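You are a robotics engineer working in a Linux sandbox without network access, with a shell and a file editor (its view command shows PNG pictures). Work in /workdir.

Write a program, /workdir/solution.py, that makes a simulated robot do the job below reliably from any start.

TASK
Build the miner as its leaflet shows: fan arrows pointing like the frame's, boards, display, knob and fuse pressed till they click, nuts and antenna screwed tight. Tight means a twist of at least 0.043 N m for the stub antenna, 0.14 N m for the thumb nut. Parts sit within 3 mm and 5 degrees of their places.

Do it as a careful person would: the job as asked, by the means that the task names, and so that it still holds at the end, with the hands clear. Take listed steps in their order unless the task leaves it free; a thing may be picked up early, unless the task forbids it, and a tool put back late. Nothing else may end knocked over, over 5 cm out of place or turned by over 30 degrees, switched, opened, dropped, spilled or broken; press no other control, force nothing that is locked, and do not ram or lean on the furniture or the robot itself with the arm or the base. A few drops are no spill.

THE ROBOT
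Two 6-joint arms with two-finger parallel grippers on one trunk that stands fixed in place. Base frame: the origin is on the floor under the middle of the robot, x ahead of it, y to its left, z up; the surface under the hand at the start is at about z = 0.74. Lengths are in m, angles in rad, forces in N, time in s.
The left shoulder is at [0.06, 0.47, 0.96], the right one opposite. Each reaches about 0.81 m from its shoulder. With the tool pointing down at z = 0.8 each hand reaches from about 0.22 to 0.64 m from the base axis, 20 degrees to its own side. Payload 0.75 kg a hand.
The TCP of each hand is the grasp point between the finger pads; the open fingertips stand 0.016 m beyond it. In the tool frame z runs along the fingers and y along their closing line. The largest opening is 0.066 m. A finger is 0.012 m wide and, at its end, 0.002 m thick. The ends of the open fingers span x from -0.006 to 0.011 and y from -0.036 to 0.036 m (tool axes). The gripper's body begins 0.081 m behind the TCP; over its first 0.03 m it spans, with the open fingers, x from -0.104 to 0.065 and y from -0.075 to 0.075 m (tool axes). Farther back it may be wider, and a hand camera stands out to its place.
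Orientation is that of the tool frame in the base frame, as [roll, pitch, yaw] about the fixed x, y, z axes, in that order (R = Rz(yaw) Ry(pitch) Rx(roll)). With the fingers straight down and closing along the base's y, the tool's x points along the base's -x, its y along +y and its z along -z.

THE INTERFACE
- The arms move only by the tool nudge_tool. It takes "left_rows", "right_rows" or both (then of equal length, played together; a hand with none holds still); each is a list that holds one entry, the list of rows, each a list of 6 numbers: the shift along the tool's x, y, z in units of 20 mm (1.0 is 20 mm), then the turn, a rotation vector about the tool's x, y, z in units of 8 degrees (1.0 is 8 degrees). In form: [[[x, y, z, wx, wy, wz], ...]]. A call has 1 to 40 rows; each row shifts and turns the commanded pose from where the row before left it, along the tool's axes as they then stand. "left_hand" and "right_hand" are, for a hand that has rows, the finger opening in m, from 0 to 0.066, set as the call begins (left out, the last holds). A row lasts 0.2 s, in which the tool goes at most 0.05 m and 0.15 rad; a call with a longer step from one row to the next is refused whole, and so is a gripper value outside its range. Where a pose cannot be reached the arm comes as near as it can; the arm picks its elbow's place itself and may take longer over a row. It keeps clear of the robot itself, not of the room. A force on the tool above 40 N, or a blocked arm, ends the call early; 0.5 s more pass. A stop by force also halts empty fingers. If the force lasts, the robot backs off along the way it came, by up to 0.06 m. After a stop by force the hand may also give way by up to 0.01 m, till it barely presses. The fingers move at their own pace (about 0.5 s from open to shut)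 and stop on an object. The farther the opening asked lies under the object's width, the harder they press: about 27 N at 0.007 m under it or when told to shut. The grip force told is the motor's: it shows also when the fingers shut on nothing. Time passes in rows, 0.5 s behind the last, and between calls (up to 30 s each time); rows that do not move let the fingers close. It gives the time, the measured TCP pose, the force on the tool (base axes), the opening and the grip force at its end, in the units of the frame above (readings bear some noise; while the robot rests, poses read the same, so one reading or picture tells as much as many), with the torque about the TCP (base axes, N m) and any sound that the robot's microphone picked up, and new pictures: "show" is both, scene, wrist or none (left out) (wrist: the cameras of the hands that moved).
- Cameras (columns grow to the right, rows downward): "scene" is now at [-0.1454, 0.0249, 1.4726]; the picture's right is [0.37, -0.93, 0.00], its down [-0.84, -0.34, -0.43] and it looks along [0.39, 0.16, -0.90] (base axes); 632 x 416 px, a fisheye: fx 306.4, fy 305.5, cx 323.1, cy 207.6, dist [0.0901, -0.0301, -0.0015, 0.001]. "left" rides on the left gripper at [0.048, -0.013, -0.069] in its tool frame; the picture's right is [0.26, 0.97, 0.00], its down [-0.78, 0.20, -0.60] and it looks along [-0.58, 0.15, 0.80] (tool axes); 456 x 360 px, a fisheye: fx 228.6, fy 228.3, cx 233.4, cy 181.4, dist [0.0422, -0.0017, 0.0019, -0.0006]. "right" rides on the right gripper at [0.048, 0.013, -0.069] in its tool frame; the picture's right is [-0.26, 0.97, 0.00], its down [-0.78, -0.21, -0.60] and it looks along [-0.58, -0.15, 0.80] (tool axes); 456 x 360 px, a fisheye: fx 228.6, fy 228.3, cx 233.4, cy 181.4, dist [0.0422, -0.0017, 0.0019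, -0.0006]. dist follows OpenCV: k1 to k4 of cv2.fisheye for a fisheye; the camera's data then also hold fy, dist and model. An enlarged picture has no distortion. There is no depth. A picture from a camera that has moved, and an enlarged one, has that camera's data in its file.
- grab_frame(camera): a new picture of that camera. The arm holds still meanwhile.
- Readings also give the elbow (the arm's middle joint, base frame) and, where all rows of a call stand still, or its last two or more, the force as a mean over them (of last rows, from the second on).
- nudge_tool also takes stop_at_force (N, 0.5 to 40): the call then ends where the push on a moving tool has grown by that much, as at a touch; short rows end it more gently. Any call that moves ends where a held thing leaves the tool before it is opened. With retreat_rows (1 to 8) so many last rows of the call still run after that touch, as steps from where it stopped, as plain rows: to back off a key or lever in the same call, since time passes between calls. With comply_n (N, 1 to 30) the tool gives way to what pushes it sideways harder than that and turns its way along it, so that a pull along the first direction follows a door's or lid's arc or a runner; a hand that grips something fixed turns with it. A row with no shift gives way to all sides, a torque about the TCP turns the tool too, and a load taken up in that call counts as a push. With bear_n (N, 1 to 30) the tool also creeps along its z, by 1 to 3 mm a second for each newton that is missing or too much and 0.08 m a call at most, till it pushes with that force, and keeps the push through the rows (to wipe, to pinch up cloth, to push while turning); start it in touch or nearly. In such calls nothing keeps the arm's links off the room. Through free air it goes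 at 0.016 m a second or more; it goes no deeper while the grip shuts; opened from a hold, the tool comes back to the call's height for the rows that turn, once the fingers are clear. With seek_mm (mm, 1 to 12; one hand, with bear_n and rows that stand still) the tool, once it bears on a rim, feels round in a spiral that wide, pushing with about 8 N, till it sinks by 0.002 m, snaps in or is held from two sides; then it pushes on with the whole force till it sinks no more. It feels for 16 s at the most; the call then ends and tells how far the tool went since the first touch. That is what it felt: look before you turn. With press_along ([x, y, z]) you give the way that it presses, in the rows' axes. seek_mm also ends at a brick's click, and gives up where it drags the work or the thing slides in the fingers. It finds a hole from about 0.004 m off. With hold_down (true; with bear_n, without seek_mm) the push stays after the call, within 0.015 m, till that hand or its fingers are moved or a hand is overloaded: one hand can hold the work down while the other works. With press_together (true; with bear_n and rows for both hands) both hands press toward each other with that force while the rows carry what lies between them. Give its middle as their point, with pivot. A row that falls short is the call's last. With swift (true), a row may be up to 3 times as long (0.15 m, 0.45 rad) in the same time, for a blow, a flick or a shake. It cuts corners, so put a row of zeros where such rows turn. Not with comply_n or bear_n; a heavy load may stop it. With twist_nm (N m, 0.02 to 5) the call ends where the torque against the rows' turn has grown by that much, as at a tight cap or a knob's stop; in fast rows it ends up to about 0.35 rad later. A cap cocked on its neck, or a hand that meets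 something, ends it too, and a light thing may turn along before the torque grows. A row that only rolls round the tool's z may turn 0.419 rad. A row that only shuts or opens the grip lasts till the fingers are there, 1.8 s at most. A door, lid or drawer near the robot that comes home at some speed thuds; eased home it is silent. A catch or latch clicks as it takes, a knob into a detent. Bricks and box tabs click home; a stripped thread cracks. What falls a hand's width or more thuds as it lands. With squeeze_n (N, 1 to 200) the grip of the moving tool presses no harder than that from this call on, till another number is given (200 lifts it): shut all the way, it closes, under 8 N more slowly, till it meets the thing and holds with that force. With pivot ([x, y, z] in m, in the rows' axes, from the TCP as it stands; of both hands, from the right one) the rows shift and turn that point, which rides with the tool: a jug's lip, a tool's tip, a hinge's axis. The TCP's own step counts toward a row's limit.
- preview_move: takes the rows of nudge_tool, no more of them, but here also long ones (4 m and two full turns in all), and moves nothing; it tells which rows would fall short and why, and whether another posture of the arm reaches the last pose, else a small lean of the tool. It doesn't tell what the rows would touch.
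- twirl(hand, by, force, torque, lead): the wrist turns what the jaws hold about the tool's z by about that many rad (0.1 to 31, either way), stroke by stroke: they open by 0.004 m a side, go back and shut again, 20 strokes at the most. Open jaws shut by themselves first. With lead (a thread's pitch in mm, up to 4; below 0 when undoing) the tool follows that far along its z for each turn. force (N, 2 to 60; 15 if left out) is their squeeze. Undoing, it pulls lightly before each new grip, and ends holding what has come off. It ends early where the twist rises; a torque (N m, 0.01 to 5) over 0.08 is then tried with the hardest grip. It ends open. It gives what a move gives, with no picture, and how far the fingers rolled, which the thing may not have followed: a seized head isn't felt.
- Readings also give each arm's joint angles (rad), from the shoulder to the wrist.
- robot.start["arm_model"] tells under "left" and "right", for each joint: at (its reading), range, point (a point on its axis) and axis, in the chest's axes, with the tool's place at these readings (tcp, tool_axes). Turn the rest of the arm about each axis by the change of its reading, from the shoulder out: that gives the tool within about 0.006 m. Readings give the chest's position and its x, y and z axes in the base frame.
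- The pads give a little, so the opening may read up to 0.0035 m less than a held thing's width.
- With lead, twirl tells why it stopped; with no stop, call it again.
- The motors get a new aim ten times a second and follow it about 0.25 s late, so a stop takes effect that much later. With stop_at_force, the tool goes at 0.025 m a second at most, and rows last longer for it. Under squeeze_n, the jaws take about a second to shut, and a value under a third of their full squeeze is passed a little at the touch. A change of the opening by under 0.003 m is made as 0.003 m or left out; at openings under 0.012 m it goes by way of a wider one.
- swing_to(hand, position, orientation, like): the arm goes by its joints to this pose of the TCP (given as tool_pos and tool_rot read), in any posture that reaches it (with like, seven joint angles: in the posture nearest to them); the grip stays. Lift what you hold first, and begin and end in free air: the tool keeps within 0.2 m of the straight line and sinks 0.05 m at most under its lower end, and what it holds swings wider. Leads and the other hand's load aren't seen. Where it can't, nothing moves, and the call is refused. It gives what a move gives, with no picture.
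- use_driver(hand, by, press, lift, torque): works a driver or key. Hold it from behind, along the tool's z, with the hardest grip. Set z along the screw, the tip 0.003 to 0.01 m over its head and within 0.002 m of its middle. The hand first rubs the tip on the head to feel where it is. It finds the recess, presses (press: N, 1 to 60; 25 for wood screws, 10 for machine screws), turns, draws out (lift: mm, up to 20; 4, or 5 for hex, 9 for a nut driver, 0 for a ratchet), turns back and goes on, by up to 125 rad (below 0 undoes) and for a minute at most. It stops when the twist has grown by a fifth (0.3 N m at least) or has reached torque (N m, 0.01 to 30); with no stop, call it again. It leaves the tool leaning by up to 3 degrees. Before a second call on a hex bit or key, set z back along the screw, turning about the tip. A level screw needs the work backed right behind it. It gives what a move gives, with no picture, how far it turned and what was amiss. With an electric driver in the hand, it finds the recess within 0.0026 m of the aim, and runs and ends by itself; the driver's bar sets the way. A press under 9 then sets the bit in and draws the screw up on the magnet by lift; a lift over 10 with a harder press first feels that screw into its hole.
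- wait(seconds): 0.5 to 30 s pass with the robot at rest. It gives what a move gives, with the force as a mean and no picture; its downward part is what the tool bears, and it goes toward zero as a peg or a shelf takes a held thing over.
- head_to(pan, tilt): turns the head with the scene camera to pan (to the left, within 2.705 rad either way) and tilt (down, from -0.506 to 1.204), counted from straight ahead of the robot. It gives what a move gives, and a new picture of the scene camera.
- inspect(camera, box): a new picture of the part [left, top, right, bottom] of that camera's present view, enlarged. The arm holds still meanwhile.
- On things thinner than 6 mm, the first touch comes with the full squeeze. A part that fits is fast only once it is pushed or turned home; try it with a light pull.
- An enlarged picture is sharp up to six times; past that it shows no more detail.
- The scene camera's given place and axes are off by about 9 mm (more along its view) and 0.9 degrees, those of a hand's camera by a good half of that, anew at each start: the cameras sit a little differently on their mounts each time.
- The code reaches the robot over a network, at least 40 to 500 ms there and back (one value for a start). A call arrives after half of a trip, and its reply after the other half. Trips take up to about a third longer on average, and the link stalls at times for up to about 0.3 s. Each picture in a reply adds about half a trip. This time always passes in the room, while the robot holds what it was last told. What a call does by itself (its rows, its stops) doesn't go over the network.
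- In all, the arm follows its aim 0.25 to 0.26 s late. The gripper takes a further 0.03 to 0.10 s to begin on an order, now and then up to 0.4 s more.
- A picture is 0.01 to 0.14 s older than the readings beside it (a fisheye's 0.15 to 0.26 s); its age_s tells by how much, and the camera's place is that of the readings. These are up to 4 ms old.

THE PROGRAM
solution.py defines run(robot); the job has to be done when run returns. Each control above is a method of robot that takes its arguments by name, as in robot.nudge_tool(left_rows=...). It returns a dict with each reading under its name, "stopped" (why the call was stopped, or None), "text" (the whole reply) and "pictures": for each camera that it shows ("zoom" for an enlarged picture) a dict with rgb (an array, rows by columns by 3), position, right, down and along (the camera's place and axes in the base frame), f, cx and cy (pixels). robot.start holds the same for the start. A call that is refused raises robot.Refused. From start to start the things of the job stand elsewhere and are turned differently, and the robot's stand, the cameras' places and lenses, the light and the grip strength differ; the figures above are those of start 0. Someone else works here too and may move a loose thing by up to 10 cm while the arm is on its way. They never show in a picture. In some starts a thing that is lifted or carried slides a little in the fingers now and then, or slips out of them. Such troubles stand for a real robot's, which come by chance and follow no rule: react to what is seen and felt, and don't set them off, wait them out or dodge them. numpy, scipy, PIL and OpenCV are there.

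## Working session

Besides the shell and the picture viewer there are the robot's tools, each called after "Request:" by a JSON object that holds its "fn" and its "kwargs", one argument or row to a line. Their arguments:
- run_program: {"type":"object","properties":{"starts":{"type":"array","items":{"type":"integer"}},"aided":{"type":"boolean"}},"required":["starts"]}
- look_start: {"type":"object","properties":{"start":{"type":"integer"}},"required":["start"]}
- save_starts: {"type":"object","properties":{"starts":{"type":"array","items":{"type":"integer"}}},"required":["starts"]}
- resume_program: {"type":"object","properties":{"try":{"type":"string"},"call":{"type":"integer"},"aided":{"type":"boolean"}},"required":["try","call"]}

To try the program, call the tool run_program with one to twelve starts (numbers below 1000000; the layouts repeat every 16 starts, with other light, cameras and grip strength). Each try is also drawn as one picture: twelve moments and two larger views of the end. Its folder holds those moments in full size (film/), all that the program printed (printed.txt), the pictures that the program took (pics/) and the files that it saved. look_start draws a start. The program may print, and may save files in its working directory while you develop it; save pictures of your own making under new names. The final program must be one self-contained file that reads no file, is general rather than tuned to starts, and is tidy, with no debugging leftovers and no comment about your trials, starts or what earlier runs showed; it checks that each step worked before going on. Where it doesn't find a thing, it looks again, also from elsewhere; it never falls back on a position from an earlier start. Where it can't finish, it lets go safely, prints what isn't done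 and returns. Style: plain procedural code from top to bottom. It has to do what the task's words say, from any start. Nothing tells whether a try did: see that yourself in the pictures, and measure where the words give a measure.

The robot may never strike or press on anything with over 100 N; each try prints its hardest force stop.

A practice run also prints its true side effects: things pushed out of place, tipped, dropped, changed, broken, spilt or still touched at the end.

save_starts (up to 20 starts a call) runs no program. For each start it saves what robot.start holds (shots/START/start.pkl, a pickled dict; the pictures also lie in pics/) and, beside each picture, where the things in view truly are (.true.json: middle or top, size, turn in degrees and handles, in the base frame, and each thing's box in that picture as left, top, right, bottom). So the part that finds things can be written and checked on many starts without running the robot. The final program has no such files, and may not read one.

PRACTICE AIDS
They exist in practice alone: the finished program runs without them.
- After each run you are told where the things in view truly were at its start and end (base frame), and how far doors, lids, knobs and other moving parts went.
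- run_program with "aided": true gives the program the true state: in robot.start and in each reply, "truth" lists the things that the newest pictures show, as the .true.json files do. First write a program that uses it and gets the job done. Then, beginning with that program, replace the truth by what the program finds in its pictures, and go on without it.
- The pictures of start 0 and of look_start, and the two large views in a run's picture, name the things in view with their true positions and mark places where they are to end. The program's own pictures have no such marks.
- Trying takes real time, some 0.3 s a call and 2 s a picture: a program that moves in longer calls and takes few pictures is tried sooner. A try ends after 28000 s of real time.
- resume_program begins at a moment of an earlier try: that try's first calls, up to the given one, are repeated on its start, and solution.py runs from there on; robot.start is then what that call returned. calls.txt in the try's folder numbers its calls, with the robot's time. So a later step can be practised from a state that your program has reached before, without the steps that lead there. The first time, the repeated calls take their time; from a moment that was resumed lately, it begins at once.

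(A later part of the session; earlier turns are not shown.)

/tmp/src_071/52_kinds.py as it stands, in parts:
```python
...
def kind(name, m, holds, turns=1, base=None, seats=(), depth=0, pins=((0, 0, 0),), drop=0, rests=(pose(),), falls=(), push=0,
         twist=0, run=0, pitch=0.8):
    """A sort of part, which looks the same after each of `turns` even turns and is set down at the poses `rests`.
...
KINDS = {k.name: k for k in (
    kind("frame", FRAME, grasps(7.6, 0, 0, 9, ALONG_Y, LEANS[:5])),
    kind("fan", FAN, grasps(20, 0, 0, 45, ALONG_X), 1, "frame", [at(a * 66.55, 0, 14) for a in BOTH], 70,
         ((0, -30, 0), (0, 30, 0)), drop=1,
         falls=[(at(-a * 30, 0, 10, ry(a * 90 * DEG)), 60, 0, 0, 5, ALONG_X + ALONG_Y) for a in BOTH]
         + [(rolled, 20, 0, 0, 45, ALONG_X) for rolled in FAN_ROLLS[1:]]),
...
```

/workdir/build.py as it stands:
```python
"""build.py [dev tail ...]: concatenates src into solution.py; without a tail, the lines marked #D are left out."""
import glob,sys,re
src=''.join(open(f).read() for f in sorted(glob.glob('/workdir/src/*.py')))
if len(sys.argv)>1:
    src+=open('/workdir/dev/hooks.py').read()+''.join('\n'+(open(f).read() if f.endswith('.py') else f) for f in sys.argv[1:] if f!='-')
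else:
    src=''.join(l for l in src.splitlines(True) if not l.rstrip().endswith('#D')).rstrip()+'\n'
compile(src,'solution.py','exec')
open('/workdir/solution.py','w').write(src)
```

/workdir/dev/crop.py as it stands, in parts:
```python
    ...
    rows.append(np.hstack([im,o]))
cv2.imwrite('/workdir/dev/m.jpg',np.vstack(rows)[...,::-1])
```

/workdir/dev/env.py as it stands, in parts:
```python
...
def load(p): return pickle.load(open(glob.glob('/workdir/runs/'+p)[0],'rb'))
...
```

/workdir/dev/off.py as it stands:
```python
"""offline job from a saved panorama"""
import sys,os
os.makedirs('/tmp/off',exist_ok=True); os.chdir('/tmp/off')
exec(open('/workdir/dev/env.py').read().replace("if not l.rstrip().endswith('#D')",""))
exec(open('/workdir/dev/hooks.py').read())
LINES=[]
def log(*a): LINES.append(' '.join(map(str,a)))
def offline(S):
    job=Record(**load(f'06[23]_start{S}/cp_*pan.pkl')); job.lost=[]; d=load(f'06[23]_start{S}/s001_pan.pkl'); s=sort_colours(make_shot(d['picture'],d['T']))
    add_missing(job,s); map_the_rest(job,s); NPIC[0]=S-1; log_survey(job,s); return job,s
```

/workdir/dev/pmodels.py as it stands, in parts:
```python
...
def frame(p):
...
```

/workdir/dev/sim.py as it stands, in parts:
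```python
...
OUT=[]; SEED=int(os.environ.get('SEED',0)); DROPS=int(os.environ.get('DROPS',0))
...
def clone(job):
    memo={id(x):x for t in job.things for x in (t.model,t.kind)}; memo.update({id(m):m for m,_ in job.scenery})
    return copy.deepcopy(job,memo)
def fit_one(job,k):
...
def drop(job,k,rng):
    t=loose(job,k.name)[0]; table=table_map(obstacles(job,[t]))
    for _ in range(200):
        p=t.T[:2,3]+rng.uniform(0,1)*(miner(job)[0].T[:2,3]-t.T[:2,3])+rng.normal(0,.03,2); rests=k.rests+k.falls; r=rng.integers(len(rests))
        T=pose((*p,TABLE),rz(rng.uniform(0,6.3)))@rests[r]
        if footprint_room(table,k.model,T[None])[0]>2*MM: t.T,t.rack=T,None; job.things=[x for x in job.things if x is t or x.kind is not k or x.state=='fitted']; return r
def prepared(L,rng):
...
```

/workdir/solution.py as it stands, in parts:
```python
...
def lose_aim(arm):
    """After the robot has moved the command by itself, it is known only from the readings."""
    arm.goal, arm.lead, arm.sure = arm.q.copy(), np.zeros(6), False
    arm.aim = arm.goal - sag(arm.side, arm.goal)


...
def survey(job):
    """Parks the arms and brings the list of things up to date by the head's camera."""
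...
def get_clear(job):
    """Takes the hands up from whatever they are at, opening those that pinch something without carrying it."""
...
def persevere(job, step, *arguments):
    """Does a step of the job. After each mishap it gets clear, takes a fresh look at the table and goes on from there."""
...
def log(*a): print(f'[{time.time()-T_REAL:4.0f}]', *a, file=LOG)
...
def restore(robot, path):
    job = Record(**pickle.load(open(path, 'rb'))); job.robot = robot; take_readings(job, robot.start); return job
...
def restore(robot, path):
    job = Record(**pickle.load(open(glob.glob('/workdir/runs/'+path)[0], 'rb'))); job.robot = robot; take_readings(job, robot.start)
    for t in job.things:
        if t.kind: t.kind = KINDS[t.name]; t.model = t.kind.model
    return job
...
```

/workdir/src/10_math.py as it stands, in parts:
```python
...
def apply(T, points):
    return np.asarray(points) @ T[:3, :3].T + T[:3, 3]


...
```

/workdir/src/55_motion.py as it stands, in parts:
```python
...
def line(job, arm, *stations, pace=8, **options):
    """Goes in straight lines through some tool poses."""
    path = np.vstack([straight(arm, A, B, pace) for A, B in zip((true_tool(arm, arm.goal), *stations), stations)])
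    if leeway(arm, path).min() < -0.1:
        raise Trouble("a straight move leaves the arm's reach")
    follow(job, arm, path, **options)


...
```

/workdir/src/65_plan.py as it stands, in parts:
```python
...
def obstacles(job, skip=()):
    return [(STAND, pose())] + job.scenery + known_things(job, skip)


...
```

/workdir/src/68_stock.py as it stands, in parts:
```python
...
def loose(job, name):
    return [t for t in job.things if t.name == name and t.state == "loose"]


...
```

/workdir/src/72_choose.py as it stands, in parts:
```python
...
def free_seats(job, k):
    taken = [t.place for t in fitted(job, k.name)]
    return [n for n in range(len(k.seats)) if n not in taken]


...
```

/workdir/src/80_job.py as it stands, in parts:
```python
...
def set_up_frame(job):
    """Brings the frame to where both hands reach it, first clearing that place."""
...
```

```bash
cd /workdir && cat src/30_models.py
```

```text
# ---------------------------------------------------------------- the things' shapes and colours

MAT, WHITE, CREAM, SILVER, STEEL = (105, 125, 100), (235, 228, 215), (235, 220, 185), (215, 205, 195), (170, 162, 152)
GREY, BLACK, FINGER, DARK = (85, 80, 78), (48, 45, 46), (22, 20, 18), (14, 12, 12)
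GOLD, YELLOW, ORANGE, COPPER, RED = (215, 160, 50), (225, 175, 15), (195, 95, 35), (205, 105, 45), (160, 40, 35)
GREEN, TEAL, GLASS, BLUE, NAVY = (45, 115, 60), (45, 150, 130), (110, 175, 155), (25, 65, 150), (42, 48, 60)
SEA, BRASS, PLATE = (10, 45, 85), (175, 145, 65), (140, 128, 122)
BOTH = (1, -1)


def finger_solids(opening):
    solids = []
    for s in BOTH:
        def ring(z, x0, x1, wide=None):
            inner = opening / 2 - 0.16 + (16 - z) * 0.106
            outer = opening / 2 + (wide or 0.94 + (16 - z) * 0.437)
            return [(x0, s * inner, z), (x1, s * inner, z), (x1, s * outer, z), (x0, s * outer, z)]

        solids += [solid(FINGER, [ring(14.8, -1.1, 9.0), ring(-4.15, -8.2, 12.9)]),
                   solid(FINGER, [ring(-4.15, -8.2, 2.6), ring(-36, -20.2, -12.4), ring(-58, -28.4, -20.6, 26.7)]),
                   solid(FINGER, [ring(-4.15, 2.6, 12.9), ring(-37.9, 9.4, 19.9)]),
                   solid(FINGER, [ring(-37.9, 9.4, 19.9), ring(-48.6, 16.2, 28.2, 26.7), ring(-64, 22.2, 28.2, 26.7)]),
                   box(FINGER, -18.7, 20.4, s * (opening / 2 + 7.9), s * (opening / 2 + 26.7), -79.7, -58.4),
                   box(FINGER, -18.7, 26.2, s * (opening / 2 + 7.9), s * (opening / 2 + 26.7), -65.2, -58.4)]
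    return solids


@lru_cache(None)
def hand_model(side, opening):
    return model(finger_solids(opening) + [
        box(FINGER, -22, 22, -75, 75, -112, -81), box(FINGER, -32, 32, -32, 32, -225, -112),
        box(FINGER, -108, -22, -28, 28, -165, -100), box(FINGER, 50, 66, -side * 26, side * 2, -112, -72)])


def frame_model():
    solids = [box(SILVER, -85, 85, -45, 45, 3.2, 6.2), prism(GREEN, rounded(46, 34, 2), 6.2, 7.55)]
    for y in (-22, 0, 22):
        solids += socket(CREAM, -14, y, 7.55, 15, (22.1, 3.8), (19.45, 1.1), 0.75)
        solids.append(box(BLACK, 14, 30, y - 4, y + 4, 7.55, 15))
    for a in BOTH:
        solids.append(box(BLACK, a * 53.1, a * 85, -30.5, 30.5, 6.2, 14))
        solids += arrow(YELLOW, a * 69, 0, 14, 16.3, 1.65, 8.25, 4.2)
        for y in (-22, 0, 22):
            solids.append(box(BLACK, a * 52.1, a * 56, y - 4, y + 4, 6.2, 53.9, 1.1))
            solids += [box(BLACK, a * 47.6, a * 53.1, y + b * 1.15, y + b * 4.35, 6.2, 53.9, 1.1) for b in BOTH]
        for b in BOTH:
            for x0, x1, y0, y1 in ((82.25, 85, 27.1, 45), (78.1, 83.3, 33, 45), (77, 79.15, 27.1, 45), (60.4, 78.1, 30.5, 45),
                                   (55, 61.5, 30.5, 37.6), (53.1, 56.1, 27.1, 37.6), (53.1, 61.5, 41.4, 45)):
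                solids.append(box(BLACK, a * x0, a * x1, b * y0, b * y1, 6.2, 84, 0.85))
            solids += arrow(YELLOW, a * 69, 57.9, b * 45, 22.4, 2.3, 11.3, 5.8, "xzy")
        solids.append(lathe(SILVER, a * 70, a * 38, [(84, 2.5), (90.8, 2.5), (92.45, 1.55)]))
    return model(solids)


FRAME = frame_model()


def fan_model():
    solids = [prism(WHITE, [(u, v + 30) for u, v in rounded(30, 30, 3)], -10, 10, "yzx")] + arrow(GREY, 0, 0, 60, 16, 1.6, 8, 4)
    for s in BOTH:
        solids.append(lathe(GREY, 0, 30, [(s * 10 - 0.03, 28), (s * 10 + 0.03, 28)], "yzx", 36))
        solids.append(spot(WHITE if s > 0 else TEAL, 0, 30, s * 10.05, 13.8, "yzx"))
        solids += [spot(GREY, a * 25, 30 + b * 25, s * 10, 1.8, "yzx") for a in BOTH for b in BOTH]
    return model(solids)


FAN = fan_model()
GUARD = model([box(SILVER, -32.5, 32.5, -1.25, 1.25, 0, 69)])
GRILLE = model(GUARD.solids + [spot((MAT, SILVER)[n % 2], 0, 31.3, s * (1.25 + 0.02 * n), radius, "xzy")
                               for s in BOTH for n, radius in enumerate((27.7, 23, 20, 16.3, 13, 9.5))])
PANEL = model([box(GLASS, -60, 60, -1.5, 1.5, 0, 76.9, clear=True), box(TEAL, -52, 52, -1.6, 1.6, 70, 77)])


def board_model():
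    solids = [box(NAVY, -51.5, 51.5, -0.85, 0.85, 7, 63.4), box(NAVY, -33, 5, -0.85, 0.85, 0, 7),
              box(SILVER, -44.25, 44.25, -10.9, -0.85, 10, 47.6)]
    for a in BOTH:
        solids += [box(GOLD, a * 25, a * 35, -3.5, 3.5, 56.6, 64.3), lathe(GOLD, a * 30, 0, [(64.3, 1.9), (70.1, 1.9), (72, 0.75)])]
        solids += [box(DARK, a * x - 4, a * x + 4, 0.85, 1.8, z - 4, z + 4) for x in (11, 33) for z in (17.1, 37.4)]
    return model(solids)


BOARD = board_model()
BAR = model([prism(COPPER, rounded(30, 6, 1.5), 0, 8)] + [spot(DARK, x, 0, 8, 2.4) for x in (-22, 0, 22)])
BOARD_HOLES = ((-28, 16), (6, 16), (-28, -16), (28, -16))


def fuse_socket(colour, x, y, z0, z1):
    return socket(colour, x, y, z0, z1, (11.6, 4.6), (8.1, 1.1), 0.6)


def display_socket(colour, post_colour, x, y, z0, z1, posts):
    return (socket(colour, x, y, z0, z1, (8.2, 3), (6.5, 1.25), 0.85)
            + [lathe(post_colour, x + u, y + v, [(z0, 2), (z1, 2)]) for u, v in posts])


def deck_model():
    solids = [prism(SILVER, rounded(85, 45, 3), 0, 2), box(BLACK, -33.8, 33.8, 26.2, 33.8, 20, 27.9, 0.75),
              lathe(GOLD, -64, 24, [(2, 4.9), (5, 4.9)]), lathe(GOLD, -64, 24, [(5, 2.9), (9.3, 2.9), (10.3, 1.9)])]
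    for a in BOTH:
        solids += [spot(DARK, a * 70, a * 38, 2, 2.8), box(BLACK, a * 25, a * 32, 26.2, 33.8, 2, 20)]
    for x, y in BOARD_HOLES:
        solids += [lathe(GOLD, x - 6, y - 16, [(2, 3), (8, 3)]), lathe(GOLD, x - 6, y - 16, [(8, 1.4), (11.3, 1.4), (12.5, 0.4)])]
    return model(solids + fuse_socket(BLACK, 59, -22, 2, 12))


DECK = deck_model()
NUT = model([lathe(GOLD, 0, 0, [(0, 5), (4, 5)]), lathe(GOLD, 0, 0, [(4, 9.9), (13, 9.9)], n=24), spot(DARK, 0, 0, 13, 2.75)])
CONTROL = model([prism(RED, rounded(32, 20, 2), 0, 1.6), box(STEEL, 14, 26, -4, 8, 1.6, 7),
                 lathe(STEEL, 20, 2, [(7, 2.9), (15.7, 2.9), (17.1, 1.85)])]
                + [spot(GREY, x, y, 1.6, 1.7) for x, y in BOARD_HOLES]
                + display_socket(BLACK, WHITE, -10, 6, 1.6, 8.6, ((-14, -13), (14, -13))))
DISPLAY = model([box(GOLD, -6.1, 6.1, 5.4, 6.6, 0, 6), box(SEA, -18, 18, -10, 10, 6, 7.2),
                 box(BLUE, -17, 17, -9, 9, 7.2, 12), box(DARK, -15, 15, -7.7, 3.1, 11.97, 12.03)])
KNOB = model([lathe(BLACK, 0, 0, [(0, 7.9), (13.3, 7.9)], n=24), lathe(SILVER, 0, 0, [(13.3, 6.5), (13.6, 6.5)], n=24)])
ANTENNA = model([lathe(BRASS, 0, 0, [(0, 6.4), (8, 6.4)], n=16),
                 lathe(BLACK, 0, 0, [(8, 6.3), (26, 6.3), (53.7, 4.3), (56, 2.9)], n=16)])
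FUSE = model([box(YELLOW, -9.55, 9.55, -2.5, 2.5, 6.4, 18.7)] + [box(SILVER, a * 2.15, a * 7.5, -0.4, 0.4, 0, 6.4) for a in BOTH])


def rack_model(length, width, height, slots):
    """A plate with two slotted posts for each (place, half length, half thickness) of `slots`."""
    solids = [box(PLATE, -length, length, -width, width, 0, 4)]
    for y, reach, half in slots:
        for a in BOTH:
            solids.append(box(ORANGE, a * reach, a * (reach + 3.1), y - half - 3, y + half + 3, 4, height))
            solids += [box(ORANGE, a * (reach - 4.2), a * reach, y + b * half, y + b * (half + 3), 4, height) for b in BOTH]
    return model(solids)


PANEL_RACK = rack_model(68, 58, 24, [(-42, 33.4, 1.6), (-14, 33.4, 1.6), (14, 60.9, 1.8), (42, 60.9, 1.8)])
BOARD_RACK = rack_model(59.4, 52, 28, [(y, 52.3, 1.2) for y in (-36, 0, 36)])
HOLDER = model([box(ORANGE, -30, 30, -50, 50, 0, 3)] + fuse_socket(ORANGE, 0, 30, 3, 12)
               + display_socket(ORANGE, ORANGE, 0, -34, 3, 11.3, ((-12, 13), (12, 13))))


def cradle_model(length, width):
    walls = [box(ORANGE, a * (length - 6), a * length, -width, width, 0, 12) for a in BOTH]
    return model(walls + [box(ORANGE, 6 - length, length - 6, -width, width, 0, 2)])


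DECK_CRADLE, CONTROL_CRADLE = cradle_model(60, 28), cradle_model(22, 11)
```

```bash
cd /workdir && cat > dev/draw.py <<'EOF'
"""top view of an offline job"""
def topview(job, extra=(), text='', k=0.8):
    im=np.full((int(560*k),int(1200*k),3),235,np.uint8)
    px=lambda P:np.round(np.c_[600-P[:,1]*1000, 700-P[:,0]*1000]*k).astype(np.int32)
    items=[(m,T,None) for m,T in obstacles(job)[1:]]+[(m,T,c) for m,T,c in extra]
    sol=[(apply(T,s.corners),c or tuple(int(v) for v in s.colour[::-1])) for m,T,c in items for s in m.solids]
    for P,c in sorted(sol,key=lambda a:a[0][:,2].max()):
        h=cv2.convexHull(px(P)); 
        if len(c)==4: cv2.polylines(im,[h],True,c[:3],1)
        else: cv2.fillConvexPoly(im,h,c); cv2.polylines(im,[h],True,(90,90,90),1)
    cv2.line(im,(0,int((700-185)*k)),(2000,int((700-185)*k)),(0,0,0),2)
    cv2.putText(im,text[:110],(4,14),0,0.45,(0,0,200),1,cv2.LINE_AA)
    return im
EOF
cat > /tmp/t5.py <<'EOF'
import sys; args=sys.argv[1:]; sys.argv=sys.argv[:1]
exec(open('/workdir/dev/sim.py').read()); exec(open('/workdir/dev/draw.py').read())
def built_to(L,name):
    f=f'/tmp/off/built{L}_{name}.pkl'
    rng=np.random.default_rng(L); job,frame=prepared(L,rng)
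    if os.path.exists(f):
        job=Record(**pickle.load(open(f,'rb')))
        for t in job.things:
            if t.kind: t.kind=KINDS[t.name]; t.model=t.kind.model
        return job
    set_up_frame(job); frame.state='fitted'
    for k in list(KINDS.values())[1:]:
        if k.name==name: break
        while free_seats(job,k): fit_one(job,k)
    pickle.dump(vars(job),open(f,'wb')); return job
if args:
  ims=[]
  for L in map(int,args[1:]):
    job=built_to(L,args[0]); k=KINDS[args[0]]; rng=np.random.default_rng(L)
    j=clone(job); OUT.clear(); r=drop(j,k,rng); t=loose(j,k.name)[0]; im=topview(j,[(t.model,t.T,(0,0,255,0))]); t0=time.time(); fit_one(j,k)
    s=f'{L} {r} {time.time()-t0:.0f}s '+' '.join(OUT); print(s); cv2.putText(im,s[:100],(4,14),0,0.45,(0,0,200),1,cv2.LINE_AA); ims.append(im[:,:760])
  cv2.imwrite('/workdir/dev/m.jpg',np.vstack([np.hstack(ims[i:i+2]) for i in range(0,len(ims),2)]))
EOF
time python3 /tmp/t5.py "hash board" 16 17 18 19 20 21
```

```text
16 None 1s 
17 None 0s 
18 None 1s 
19 0 3s >boarL7 HANDboarL21/r2/z0.90
20 1 5s SHOVEboarL >boarL13 HANDboarL11/r12/z0.89
21 None 1s 
real	0m39.787s
user	0m43.297s
sys	0m0.298s
```

View /workdir/dev/m.jpg

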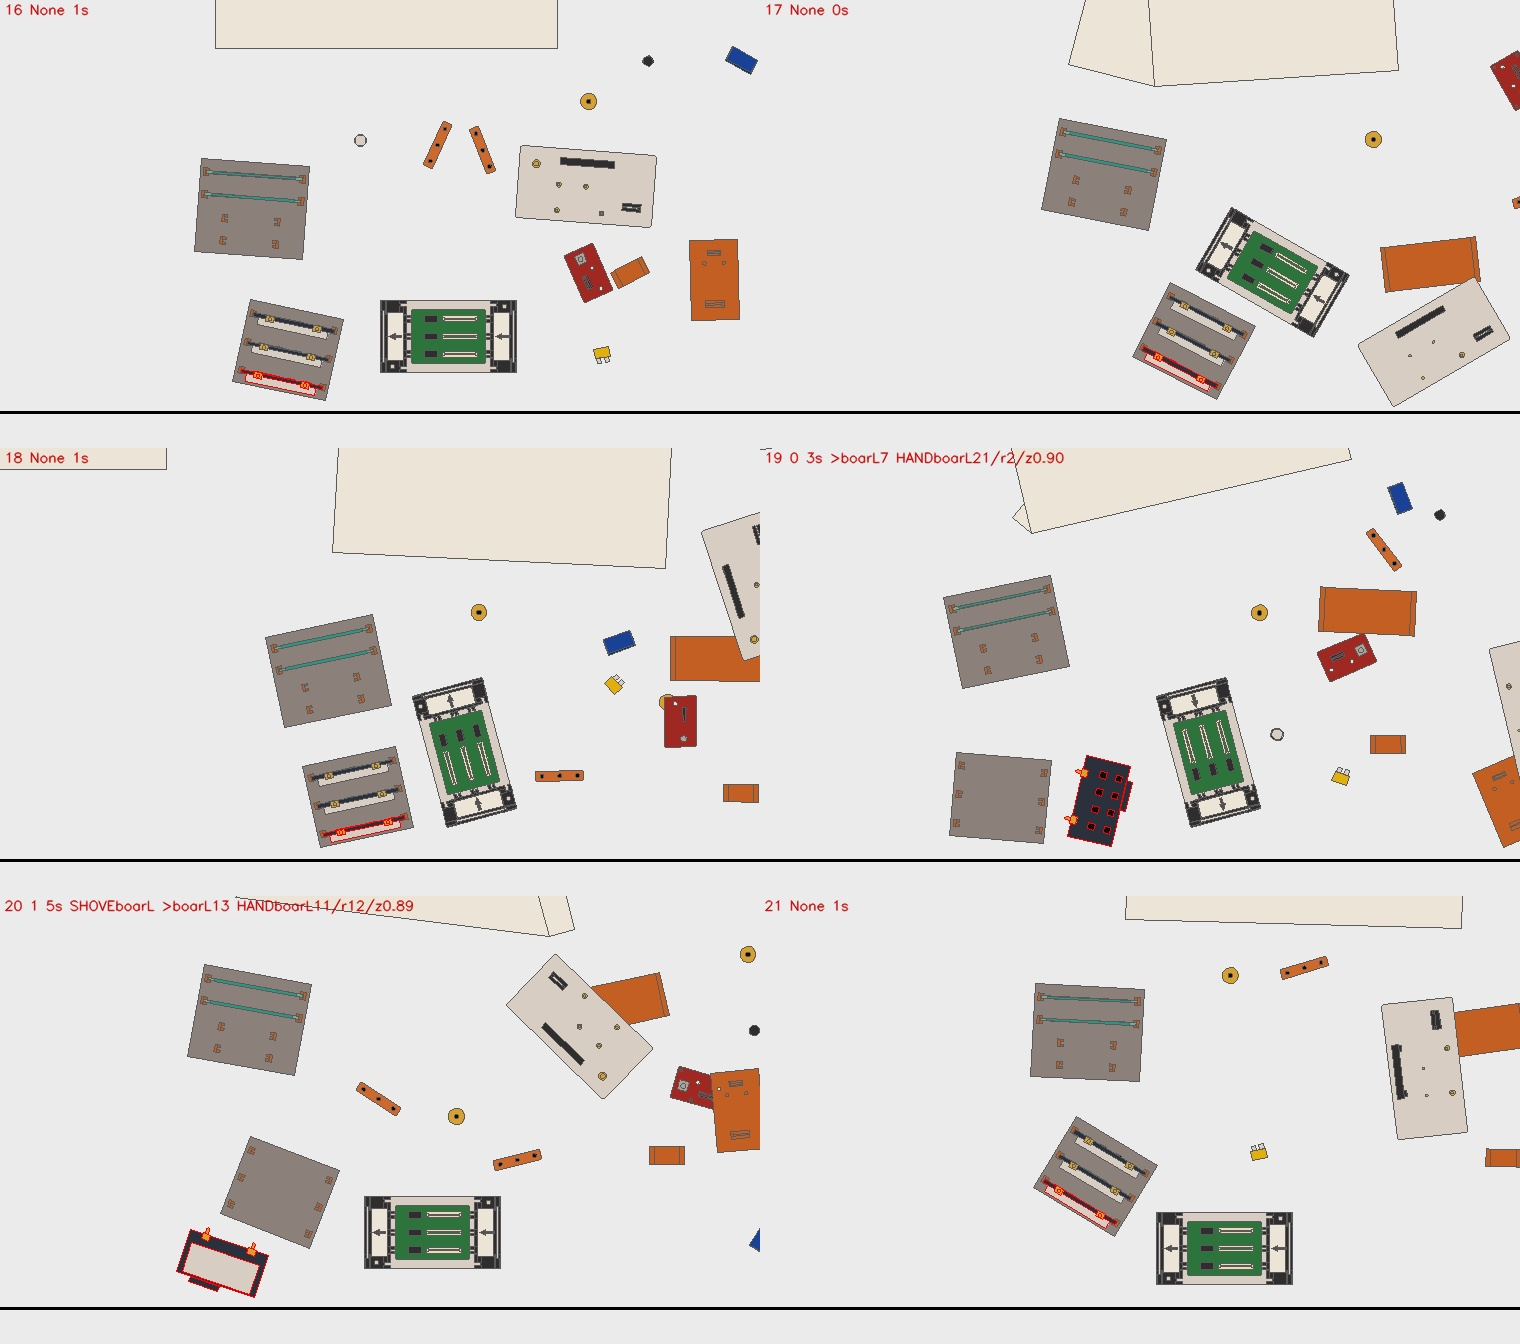

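```bash
cd /workdir && ls runs | sed -E 's/_start.*//' | uniq -c | tail -9 | tr '\n' ' '; for r in 064 065 066 067 068 069 071; do for d in runs/${r}_*; do echo "== $(basename $d) fitted $(grep -c FITTED $d/log.txt) $(tail -1 $d/log.txt | cut -c1-6)"; grep -E "slipped|HAND at|not where" $d/log.txt | sed -E 's/ +/ /g' | cut -c1-150 | head -4; done; done
```

```text
     12 063       4 064       4 065       1 066       6 067      12 068       6 069       4 070       6 071 == 064_start40 fitted 7 [ 443]
[ 443] ERROR line 1865, in look_at < line 1904, in pick < line 2195, in carry_out < line 2289, in assemble < line 2297, in run < line 2358, in run :: 
== 064_start44 fitted 13 [ 803]
[ 803] ERROR line 1865, in look_at < line 1904, in pick < line 2195, in carry_out < line 2289, in assemble < line 2297, in run < line 2358, in run :: 
== 064_start46 fitted 11 [ 633]
[ 633] ERROR line 1976, in measure < line 2181, in finish_part < line 2166, in fit_part < line 2197, in carry_out < line 2289, in assemble < line 2297
== 064_start47 fitted 6 [ 379]
[ 379] ERROR line 810, in check_grip < line 837, in follow < line 1174, in travel < line 2159, in fit_part < line 2197, in carry_out < line 2289, in a
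== 065_start48 fitted 14 [ 906]
[ 906] TROUBLE the deck is not where it was
== 065_start49 fitted 17 [1038]
[1038] TROUBLE the deck is not where it was
== 065_start50 fitted 3 [ 305]
== 065_start51 fitted 0 [ 186]
== 066_start49 fitted 0 [ 726]
== 067_start52 fitted 19 [1410]
== 067_start53 fitted 9 [ 798]
== 067_start54 fitted 18 [1345]
[1023] TROUBLE the deck is not where it was
== 067_start55 fitted 6 [ 708]
[ 494] TROUBLE the hash board has slipped from the left hand
== 067_start56 fitted 6 [ 715]
[ 464] TROUBLE the hash board has slipped from the left hand
== 067_start58 fitted 15 [1196]
[1079] TROUBLE the display is not where it was
[1098] TROUBLE the display is not where it was
[1117] TROUBLE the display is not where it was
[1137] TROUBLE the display is not where it was
== 068_start57 fitted 0 [ 673]
== 068_start59 fitted 18 [4741]
[1140] HAND at [('left', array([0.27, 0.56, 1.1 ]), 66.0, None, None), ('right', array([ 0.29, -0.02, 0.79]), 7.2, 'frame', array([ 0.41, -0.05, 0.74]
[1140] TROUBLE the frame has slipped from the right hand
[1169] HAND at [('left', array([0.28, 0.56, 1.1 ]), 66.0, None, None), ('right', array([ 0.31, -0.03, 0.79]), 7.2, 'frame', array([ 0.32, -0.03, 0.74]
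[1169] TROUBLE the frame has slipped from the right hand
== 068_start60 fitted 0 [ 257]
== 068_start61 fitted 19 [2681]
== 068_start62 fitted 0 [ 658]
== 068_start63 fitted 18 [2819]
[1895] HAND at [('left', array([0.27, 0.56, 1.1 ]), 0.0, None, None), ('right', array([0.37, 0.01, 0.85]), 19.0, 'thumb nut', array([ 0.48, -0.12, 0.7
[1895] TROUBLE the thumb nut has slipped from the right hand
[2199] TROUBLE the deck is not where it was
== 068_start64 fitted 0 [1047]
== 068_start65 fitted 0 [1059]
== 068_start66 fitted 0 [ 642]
== 068_start67 fitted 0 [ 659]
== 068_start69 fitted 0 [ 674]
== 068_start71 fitted 0 [ 647]
== 069_start80 fitted 13 [1344]
== 069_start81 fitted 19 [1378]
== 069_start82 fitted 4 [ 711]
[ 615] HAND at [('left', array([0.28, 0.56, 1.1 ]), 1.3, 'fan guard', array([0.41, 0.18, 0.75]))]
[ 615] TROUBLE the fan guard has slipped from the left hand
== 069_start83 fitted 19 [1844]
[ 266] HAND at [('left', array([0.42, 0.1 , 0.79]), 7.0, 'frame', array([0.42, 0.09, 0.74]))]
[ 266] TROUBLE the frame has slipped from the left hand
== 069_start85 fitted 19 [1773]
== 069_start87 fitted 4 [ 868]
== 071_start103 fitted 19 [1589]
[ 516] HAND at [('left', array([0.33, 0.23, 0.81]), 0.8, 'hash board', array([0.33, 0.22, 0.74]))]
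[ 516] TROUBLE the hash board has slipped from the left hand
== 071_start104 fitted 19 [1558]
== 071_start105 fitted 8 [ 730]
[ 635] HAND at [('left', array([0.27, 0.56, 1.1 ]), 65.7, None, None), ('right', array([ 0.37, -0.05, 0.79]), 10.9, 'bus bar', array([ 0.38, -0.04, 0.
[ 635] TROUBLE the bus bar has slipped from the right hand
== 071_start106 fitted 19 [1524]
[ 371] TROUBLE the frame is not where it was
[ 712] TROUBLE the deck is not where it was
== 071_start96 fitted 18 [1437]
== 071_start98 fitted 13 [1109]
```

```bash
cd /workdir && cat > dev/t_res.py <<'EOF'

def resumed(robot, path):
    job = restore(robot, path)
    for t in job.things: t.tumbled = getattr(t, 'tumbled', False)
    for a in job.arms: lose_aim(a)
    return job

def go_on(job, names=None):
    try:
        get_clear(job); survey(job)
        for k in list(KINDS.values())[1:]:
            if names is None or k.name in names: persevere(job, fit_all, k)
    except Stuck as e: log('STUCK', e)
EOF
ls runs/071_start105/cp_* | tail -3; tail -3 runs/071_start105/calls.txt | cut -c1-200; python3 build.py dev/t_res.py "def run(robot): go_on(resumed(robot,'071_start105/cp_0522*'),['bus bar'])" "run=guarded(run)" && tail -5 solution.py
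```

```text
runs/071_start105/cp_0502_trouble.pkl
runs/071_start105/cp_0512_trouble.pkl
runs/071_start105/cp_0522_trouble.pkl
522 1071.2 s inspect
523 1079.6 s nudge_tool
524 1081.0 s nudge_tool
            if names is None or k.name in names: persevere(job, fit_all, k)
    except Stuck as e: log('STUCK', e)

def run(robot): go_on(resumed(robot,'071_start105/cp_0522*'),['bus bar'])
run=guarded(run)
```

Request:
{"fn": "resume_program", "kwargs": {
  "try": "071_start105",
  "call": 522
}}

```text
start 105: the program ran to its end; ended at 1180 s after 61 calls; force stops 0; side effects: none; picture: runs/072_start105/film.png
truly, at the start (base frame, m): miner frame middle [0.426, 0.095, 0.786], turned 21.0 degrees; case fan middle [0.573, 0.47, 0.77], turned 173.0 degrees; case fan middle [0.443, 0.467, 0.77], turned 115.0 degrees; fan guard middle [0.415, 0.343, 0.78], turned -99.0 degrees; fan guard middle [0.443, 0.339, 0.78], turned -99.0 degrees; copper bus bar middle [0.377, -0.199, 0.744], turned -160.0 degrees; copper bus bar middle [0.376, -0.04, 0.744], turned -52.0 degrees; side panel middle [0.47, 0.335, 0.784], turned -99.0 degrees; side panel middle [0.498, 0.331, 0.784], turned -99.0 degrees; top deck middle [0.409, -0.065, 0.764], turned 17.0 degrees; hash board middle [0.253, 0.303, 0.78], turned -58.0 degrees; hash board middle [0.283, 0.322, 0.78], turned -58.0 degrees; hash board middle [0.314, 0.342, 0.78], turned -58.0 degrees; thumb nut middle [0.409, -0.388, 0.746], turned -98.0 degrees; thumb nut middle [0.662, -0.222, 0.746], turned -156.0 degrees; control board middle [0.609, -0.245, 0.748], turned 29.0 degrees
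truly, at the end (base frame, m): miner frame middle [0.319, 0.039, 0.786], turned 16.0 degrees; case fan middle [0.383, 0.058, 0.784], turned 16.0 degrees; case fan middle [0.255, 0.022, 0.784], turned 16.0 degrees; fan guard middle [0.396, 0.061, 0.789], turned 106.0 degrees; fan guard middle [0.241, 0.018, 0.789], turned 106.0 degrees; copper bus bar middle [0.29, 0.031, 0.819], turned -164.0 degrees; copper bus bar middle [0.348, 0.047, 0.819], turned 16.0 degrees; side panel middle [0.467, 0.335, 0.784], turned -98.0 degrees; side panel middle [0.494, 0.332, 0.784], turned -98.0 degrees; top deck middle [0.297, -0.448, 0.754], turned -91.0 degrees; hash board middle [0.32, 0.036, 0.786], turned 16.0 degrees; hash board middle [0.314, 0.057, 0.786], turned 16.0 degrees; hash board middle [0.326, 0.015, 0.786], turned 16.0 degrees; control board middle [0.609, -0.245, 0.748], turned 29.0 degrees; speed knob middle [0.423, -0.271, 0.747], turned -22.0 degrees; fuse middle [0.424, -0.212, 0.743], turned 116.0 degrees
```

```bash
cd /workdir && grep -vE "seen|niche|checkpoint|group" runs/072_start105/log.txt | cut -c1-230 | head -60; cat dev/sh.py; ls runs/072_start105/*.jpg | xargs -n1 basename | tr '\n' ' '
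```

```text
[ 404]   survey lacking [] scenery 3 strange 0 blind 45
[ 415] PLAN hand_over bus bar right {'grasp': np.int64(46), 'next_grasp': np.int64(4), 'room': np.float64(0.007494716847402007)} cost 12.7 [ 0.37 -0.04] [array([0.46, 0.12, 0.92])]
[ 421]     locate 0 [-0.07  0.04  0.84 -1.7   0.25  0.11] r:0.84/532/w0.8
[ 421]     locate 0 [ 0.   -0.07  0.16 -1.    0.21 -0.  ] r:0.87/532/w0.9
[ 422]     arrive 0 1.4 1.9
[ 423]     arrive 1 0.3 0.4
[ 423]     descend 0 0.1 1.3
[ 424]   gripped bus bar 7.6 of 8 28.3 [ 1.34 -0.01  0.16  0.12 -0.13  0.12]
[ 437]     locate 0 [ 0.04  0.05  0.7  -0.28  0.64  0.09] r:0.88/258/w0.8 s:0.86/145/w0.8 l:0.78/531/w1.0
[ 441]     locate 0 [ 0.29 -0.09 -0.   -0.25  0.77 -0.11] r:0.88/259/w0.6 s:0.86/141/w0.9 l:0.68/520/w0.9
[ 443]     arrive 0 0.2 2.3
[ 445]     arrive 1 -0.0 0.3
[ 445]   REFUSED it found no way there; nothing moved
[ 445]     descend 0 -0.2 1.1
[ 446]   gripped bus bar 10.9 of 12 29.4 [-0.98  0.3   0.35 -0.31 -0.09 -0.  ]
[ 452] PLAN fit_part bus bar left {'grasp': np.int64(4)} cost 1.0 [ 0.37 -0.04] []
[ 456]   watch [-0.59 -0.48  0.65] 0.21999999999977987 4.022853660885804
[ 462]     locate 0 [ 0.02  0.16 -0.81 -0.12 -0.12 -0.07] r:0.86/305/w0.9 s:0.88/141/w1.0 l:0.83/328/w0.9
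[ 462]     locate 1 [ 0.19 -0.85  0.43  0.11 -0.    0.03] r:0.67/320/w1.0 s:0.62/483/w1.0 l:0.62/357/w1.0
[ 462]   grip change [-0.15  0.06 -0.81  0.09 -0.15 -0.07] on seat [-2.16  1.01 20.05  0.24 -0.15 -0.2 ]
[ 463]     arrive 0 0.3 0.4
[ 464]   poke [ 0. -0.  0.] (np.float64(0.3410762021898407), np.float64(5.1135809640658465)) [ 0.5 -0.6  0.4]
[ 467]     locate 0 [-0.02 -0.03  0.37 -0.06 -0.54 -0.17] r:0.82/322/w1.0 s:0.82/133/w1.0 l:0.82/333/w0.9
[ 467]     locate 1 [-0.21 -0.15  0.54  0.07 -0.   -0.03] r:0.71/272/w1.0 s:0.62/449/w1.0 l:0.60/329/w1.0
[ 467]   grip change [ 0.03 -0.02  0.37  0.5  -0.2  -0.17] on seat [-0.17 -0.09  5.3   0.5  -0.35 -0.09]
[ 467]   poked 0.20532171755187398 -2.2670705055016436
[ 468]   lower 5.2 -> 0.2 [-0.21 -0.09  0.21 -0.17 -0.33  0.05] [-0.5  2.2  1.7]
[ 472]     locate 0 [ 0.14 -0.57  0.27 -0.1  -0.39  0.01] r:0.84/503/w0.9 s:0.85/307/w0.9 l:0.79/468/w0.8
[ 472]     locate 1 [ 0.13 -0.03  0.58  0.07  0.03  0.02] r:0.71/295/w1.0 s:0.61/475/w1.0 l:0.62/346/w1.0
[ 472]   FITTED bus bar [ 0.51 -0.18  0.25  0.38 -0.21 -0.01] 0.85
"""sh.py RUN patterns cols height: montage of a run's overlays (kept under 1600 px wide)"""
import sys,glob,cv2,numpy as np
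run=sorted(glob.glob(f'/workdir/runs/{sys.argv[1]}*'))[-1] if not sys.argv[1].startswith('/') else sys.argv[1]
fs=[f for p in sys.argv[2].split(',') for f in sorted(glob.glob(f'{run}/{p}*.jpg')+glob.glob(f'{run}/{p}*.png'))]
h=int(sys.argv[3]); rows=[[]]
for f in fs:
    im=cv2.imread(f); im=cv2.resize(im,(int(im.shape[1]*h/im.shape[0]),h),interpolation=cv2.INTER_AREA); cv2.putText(im,f.split('/')[-1][:-4],(3,14),0,0.45,(0,255,255),1)
    if sum(i.shape[1] for i in rows[-1])+im.shape[1]>1600 and rows[-1]: rows.append([])
    rows[-1].append(im)
rows=[np.hstack(r) for r in rows]; w=max(r.shape[1] for r in rows)
cv2.imwrite('/workdir/dev/m.jpg',np.vstack([np.pad(r,((0,0),(0,w-r.shape[1]),(0,0))) for r in rows]))
o001_survey.jpg o002_c536.jpg o003_c536.jpg o004_c550.jpg o005_c554.jpg o006_c570.jpg o007_c576.jpg o008_c582.jpg p001.jpg 
```

```bash
cd /workdir
python3 build.py "run = guarded(run)" && cp -r src /tmp/src_073
```

```text
(no output)
```

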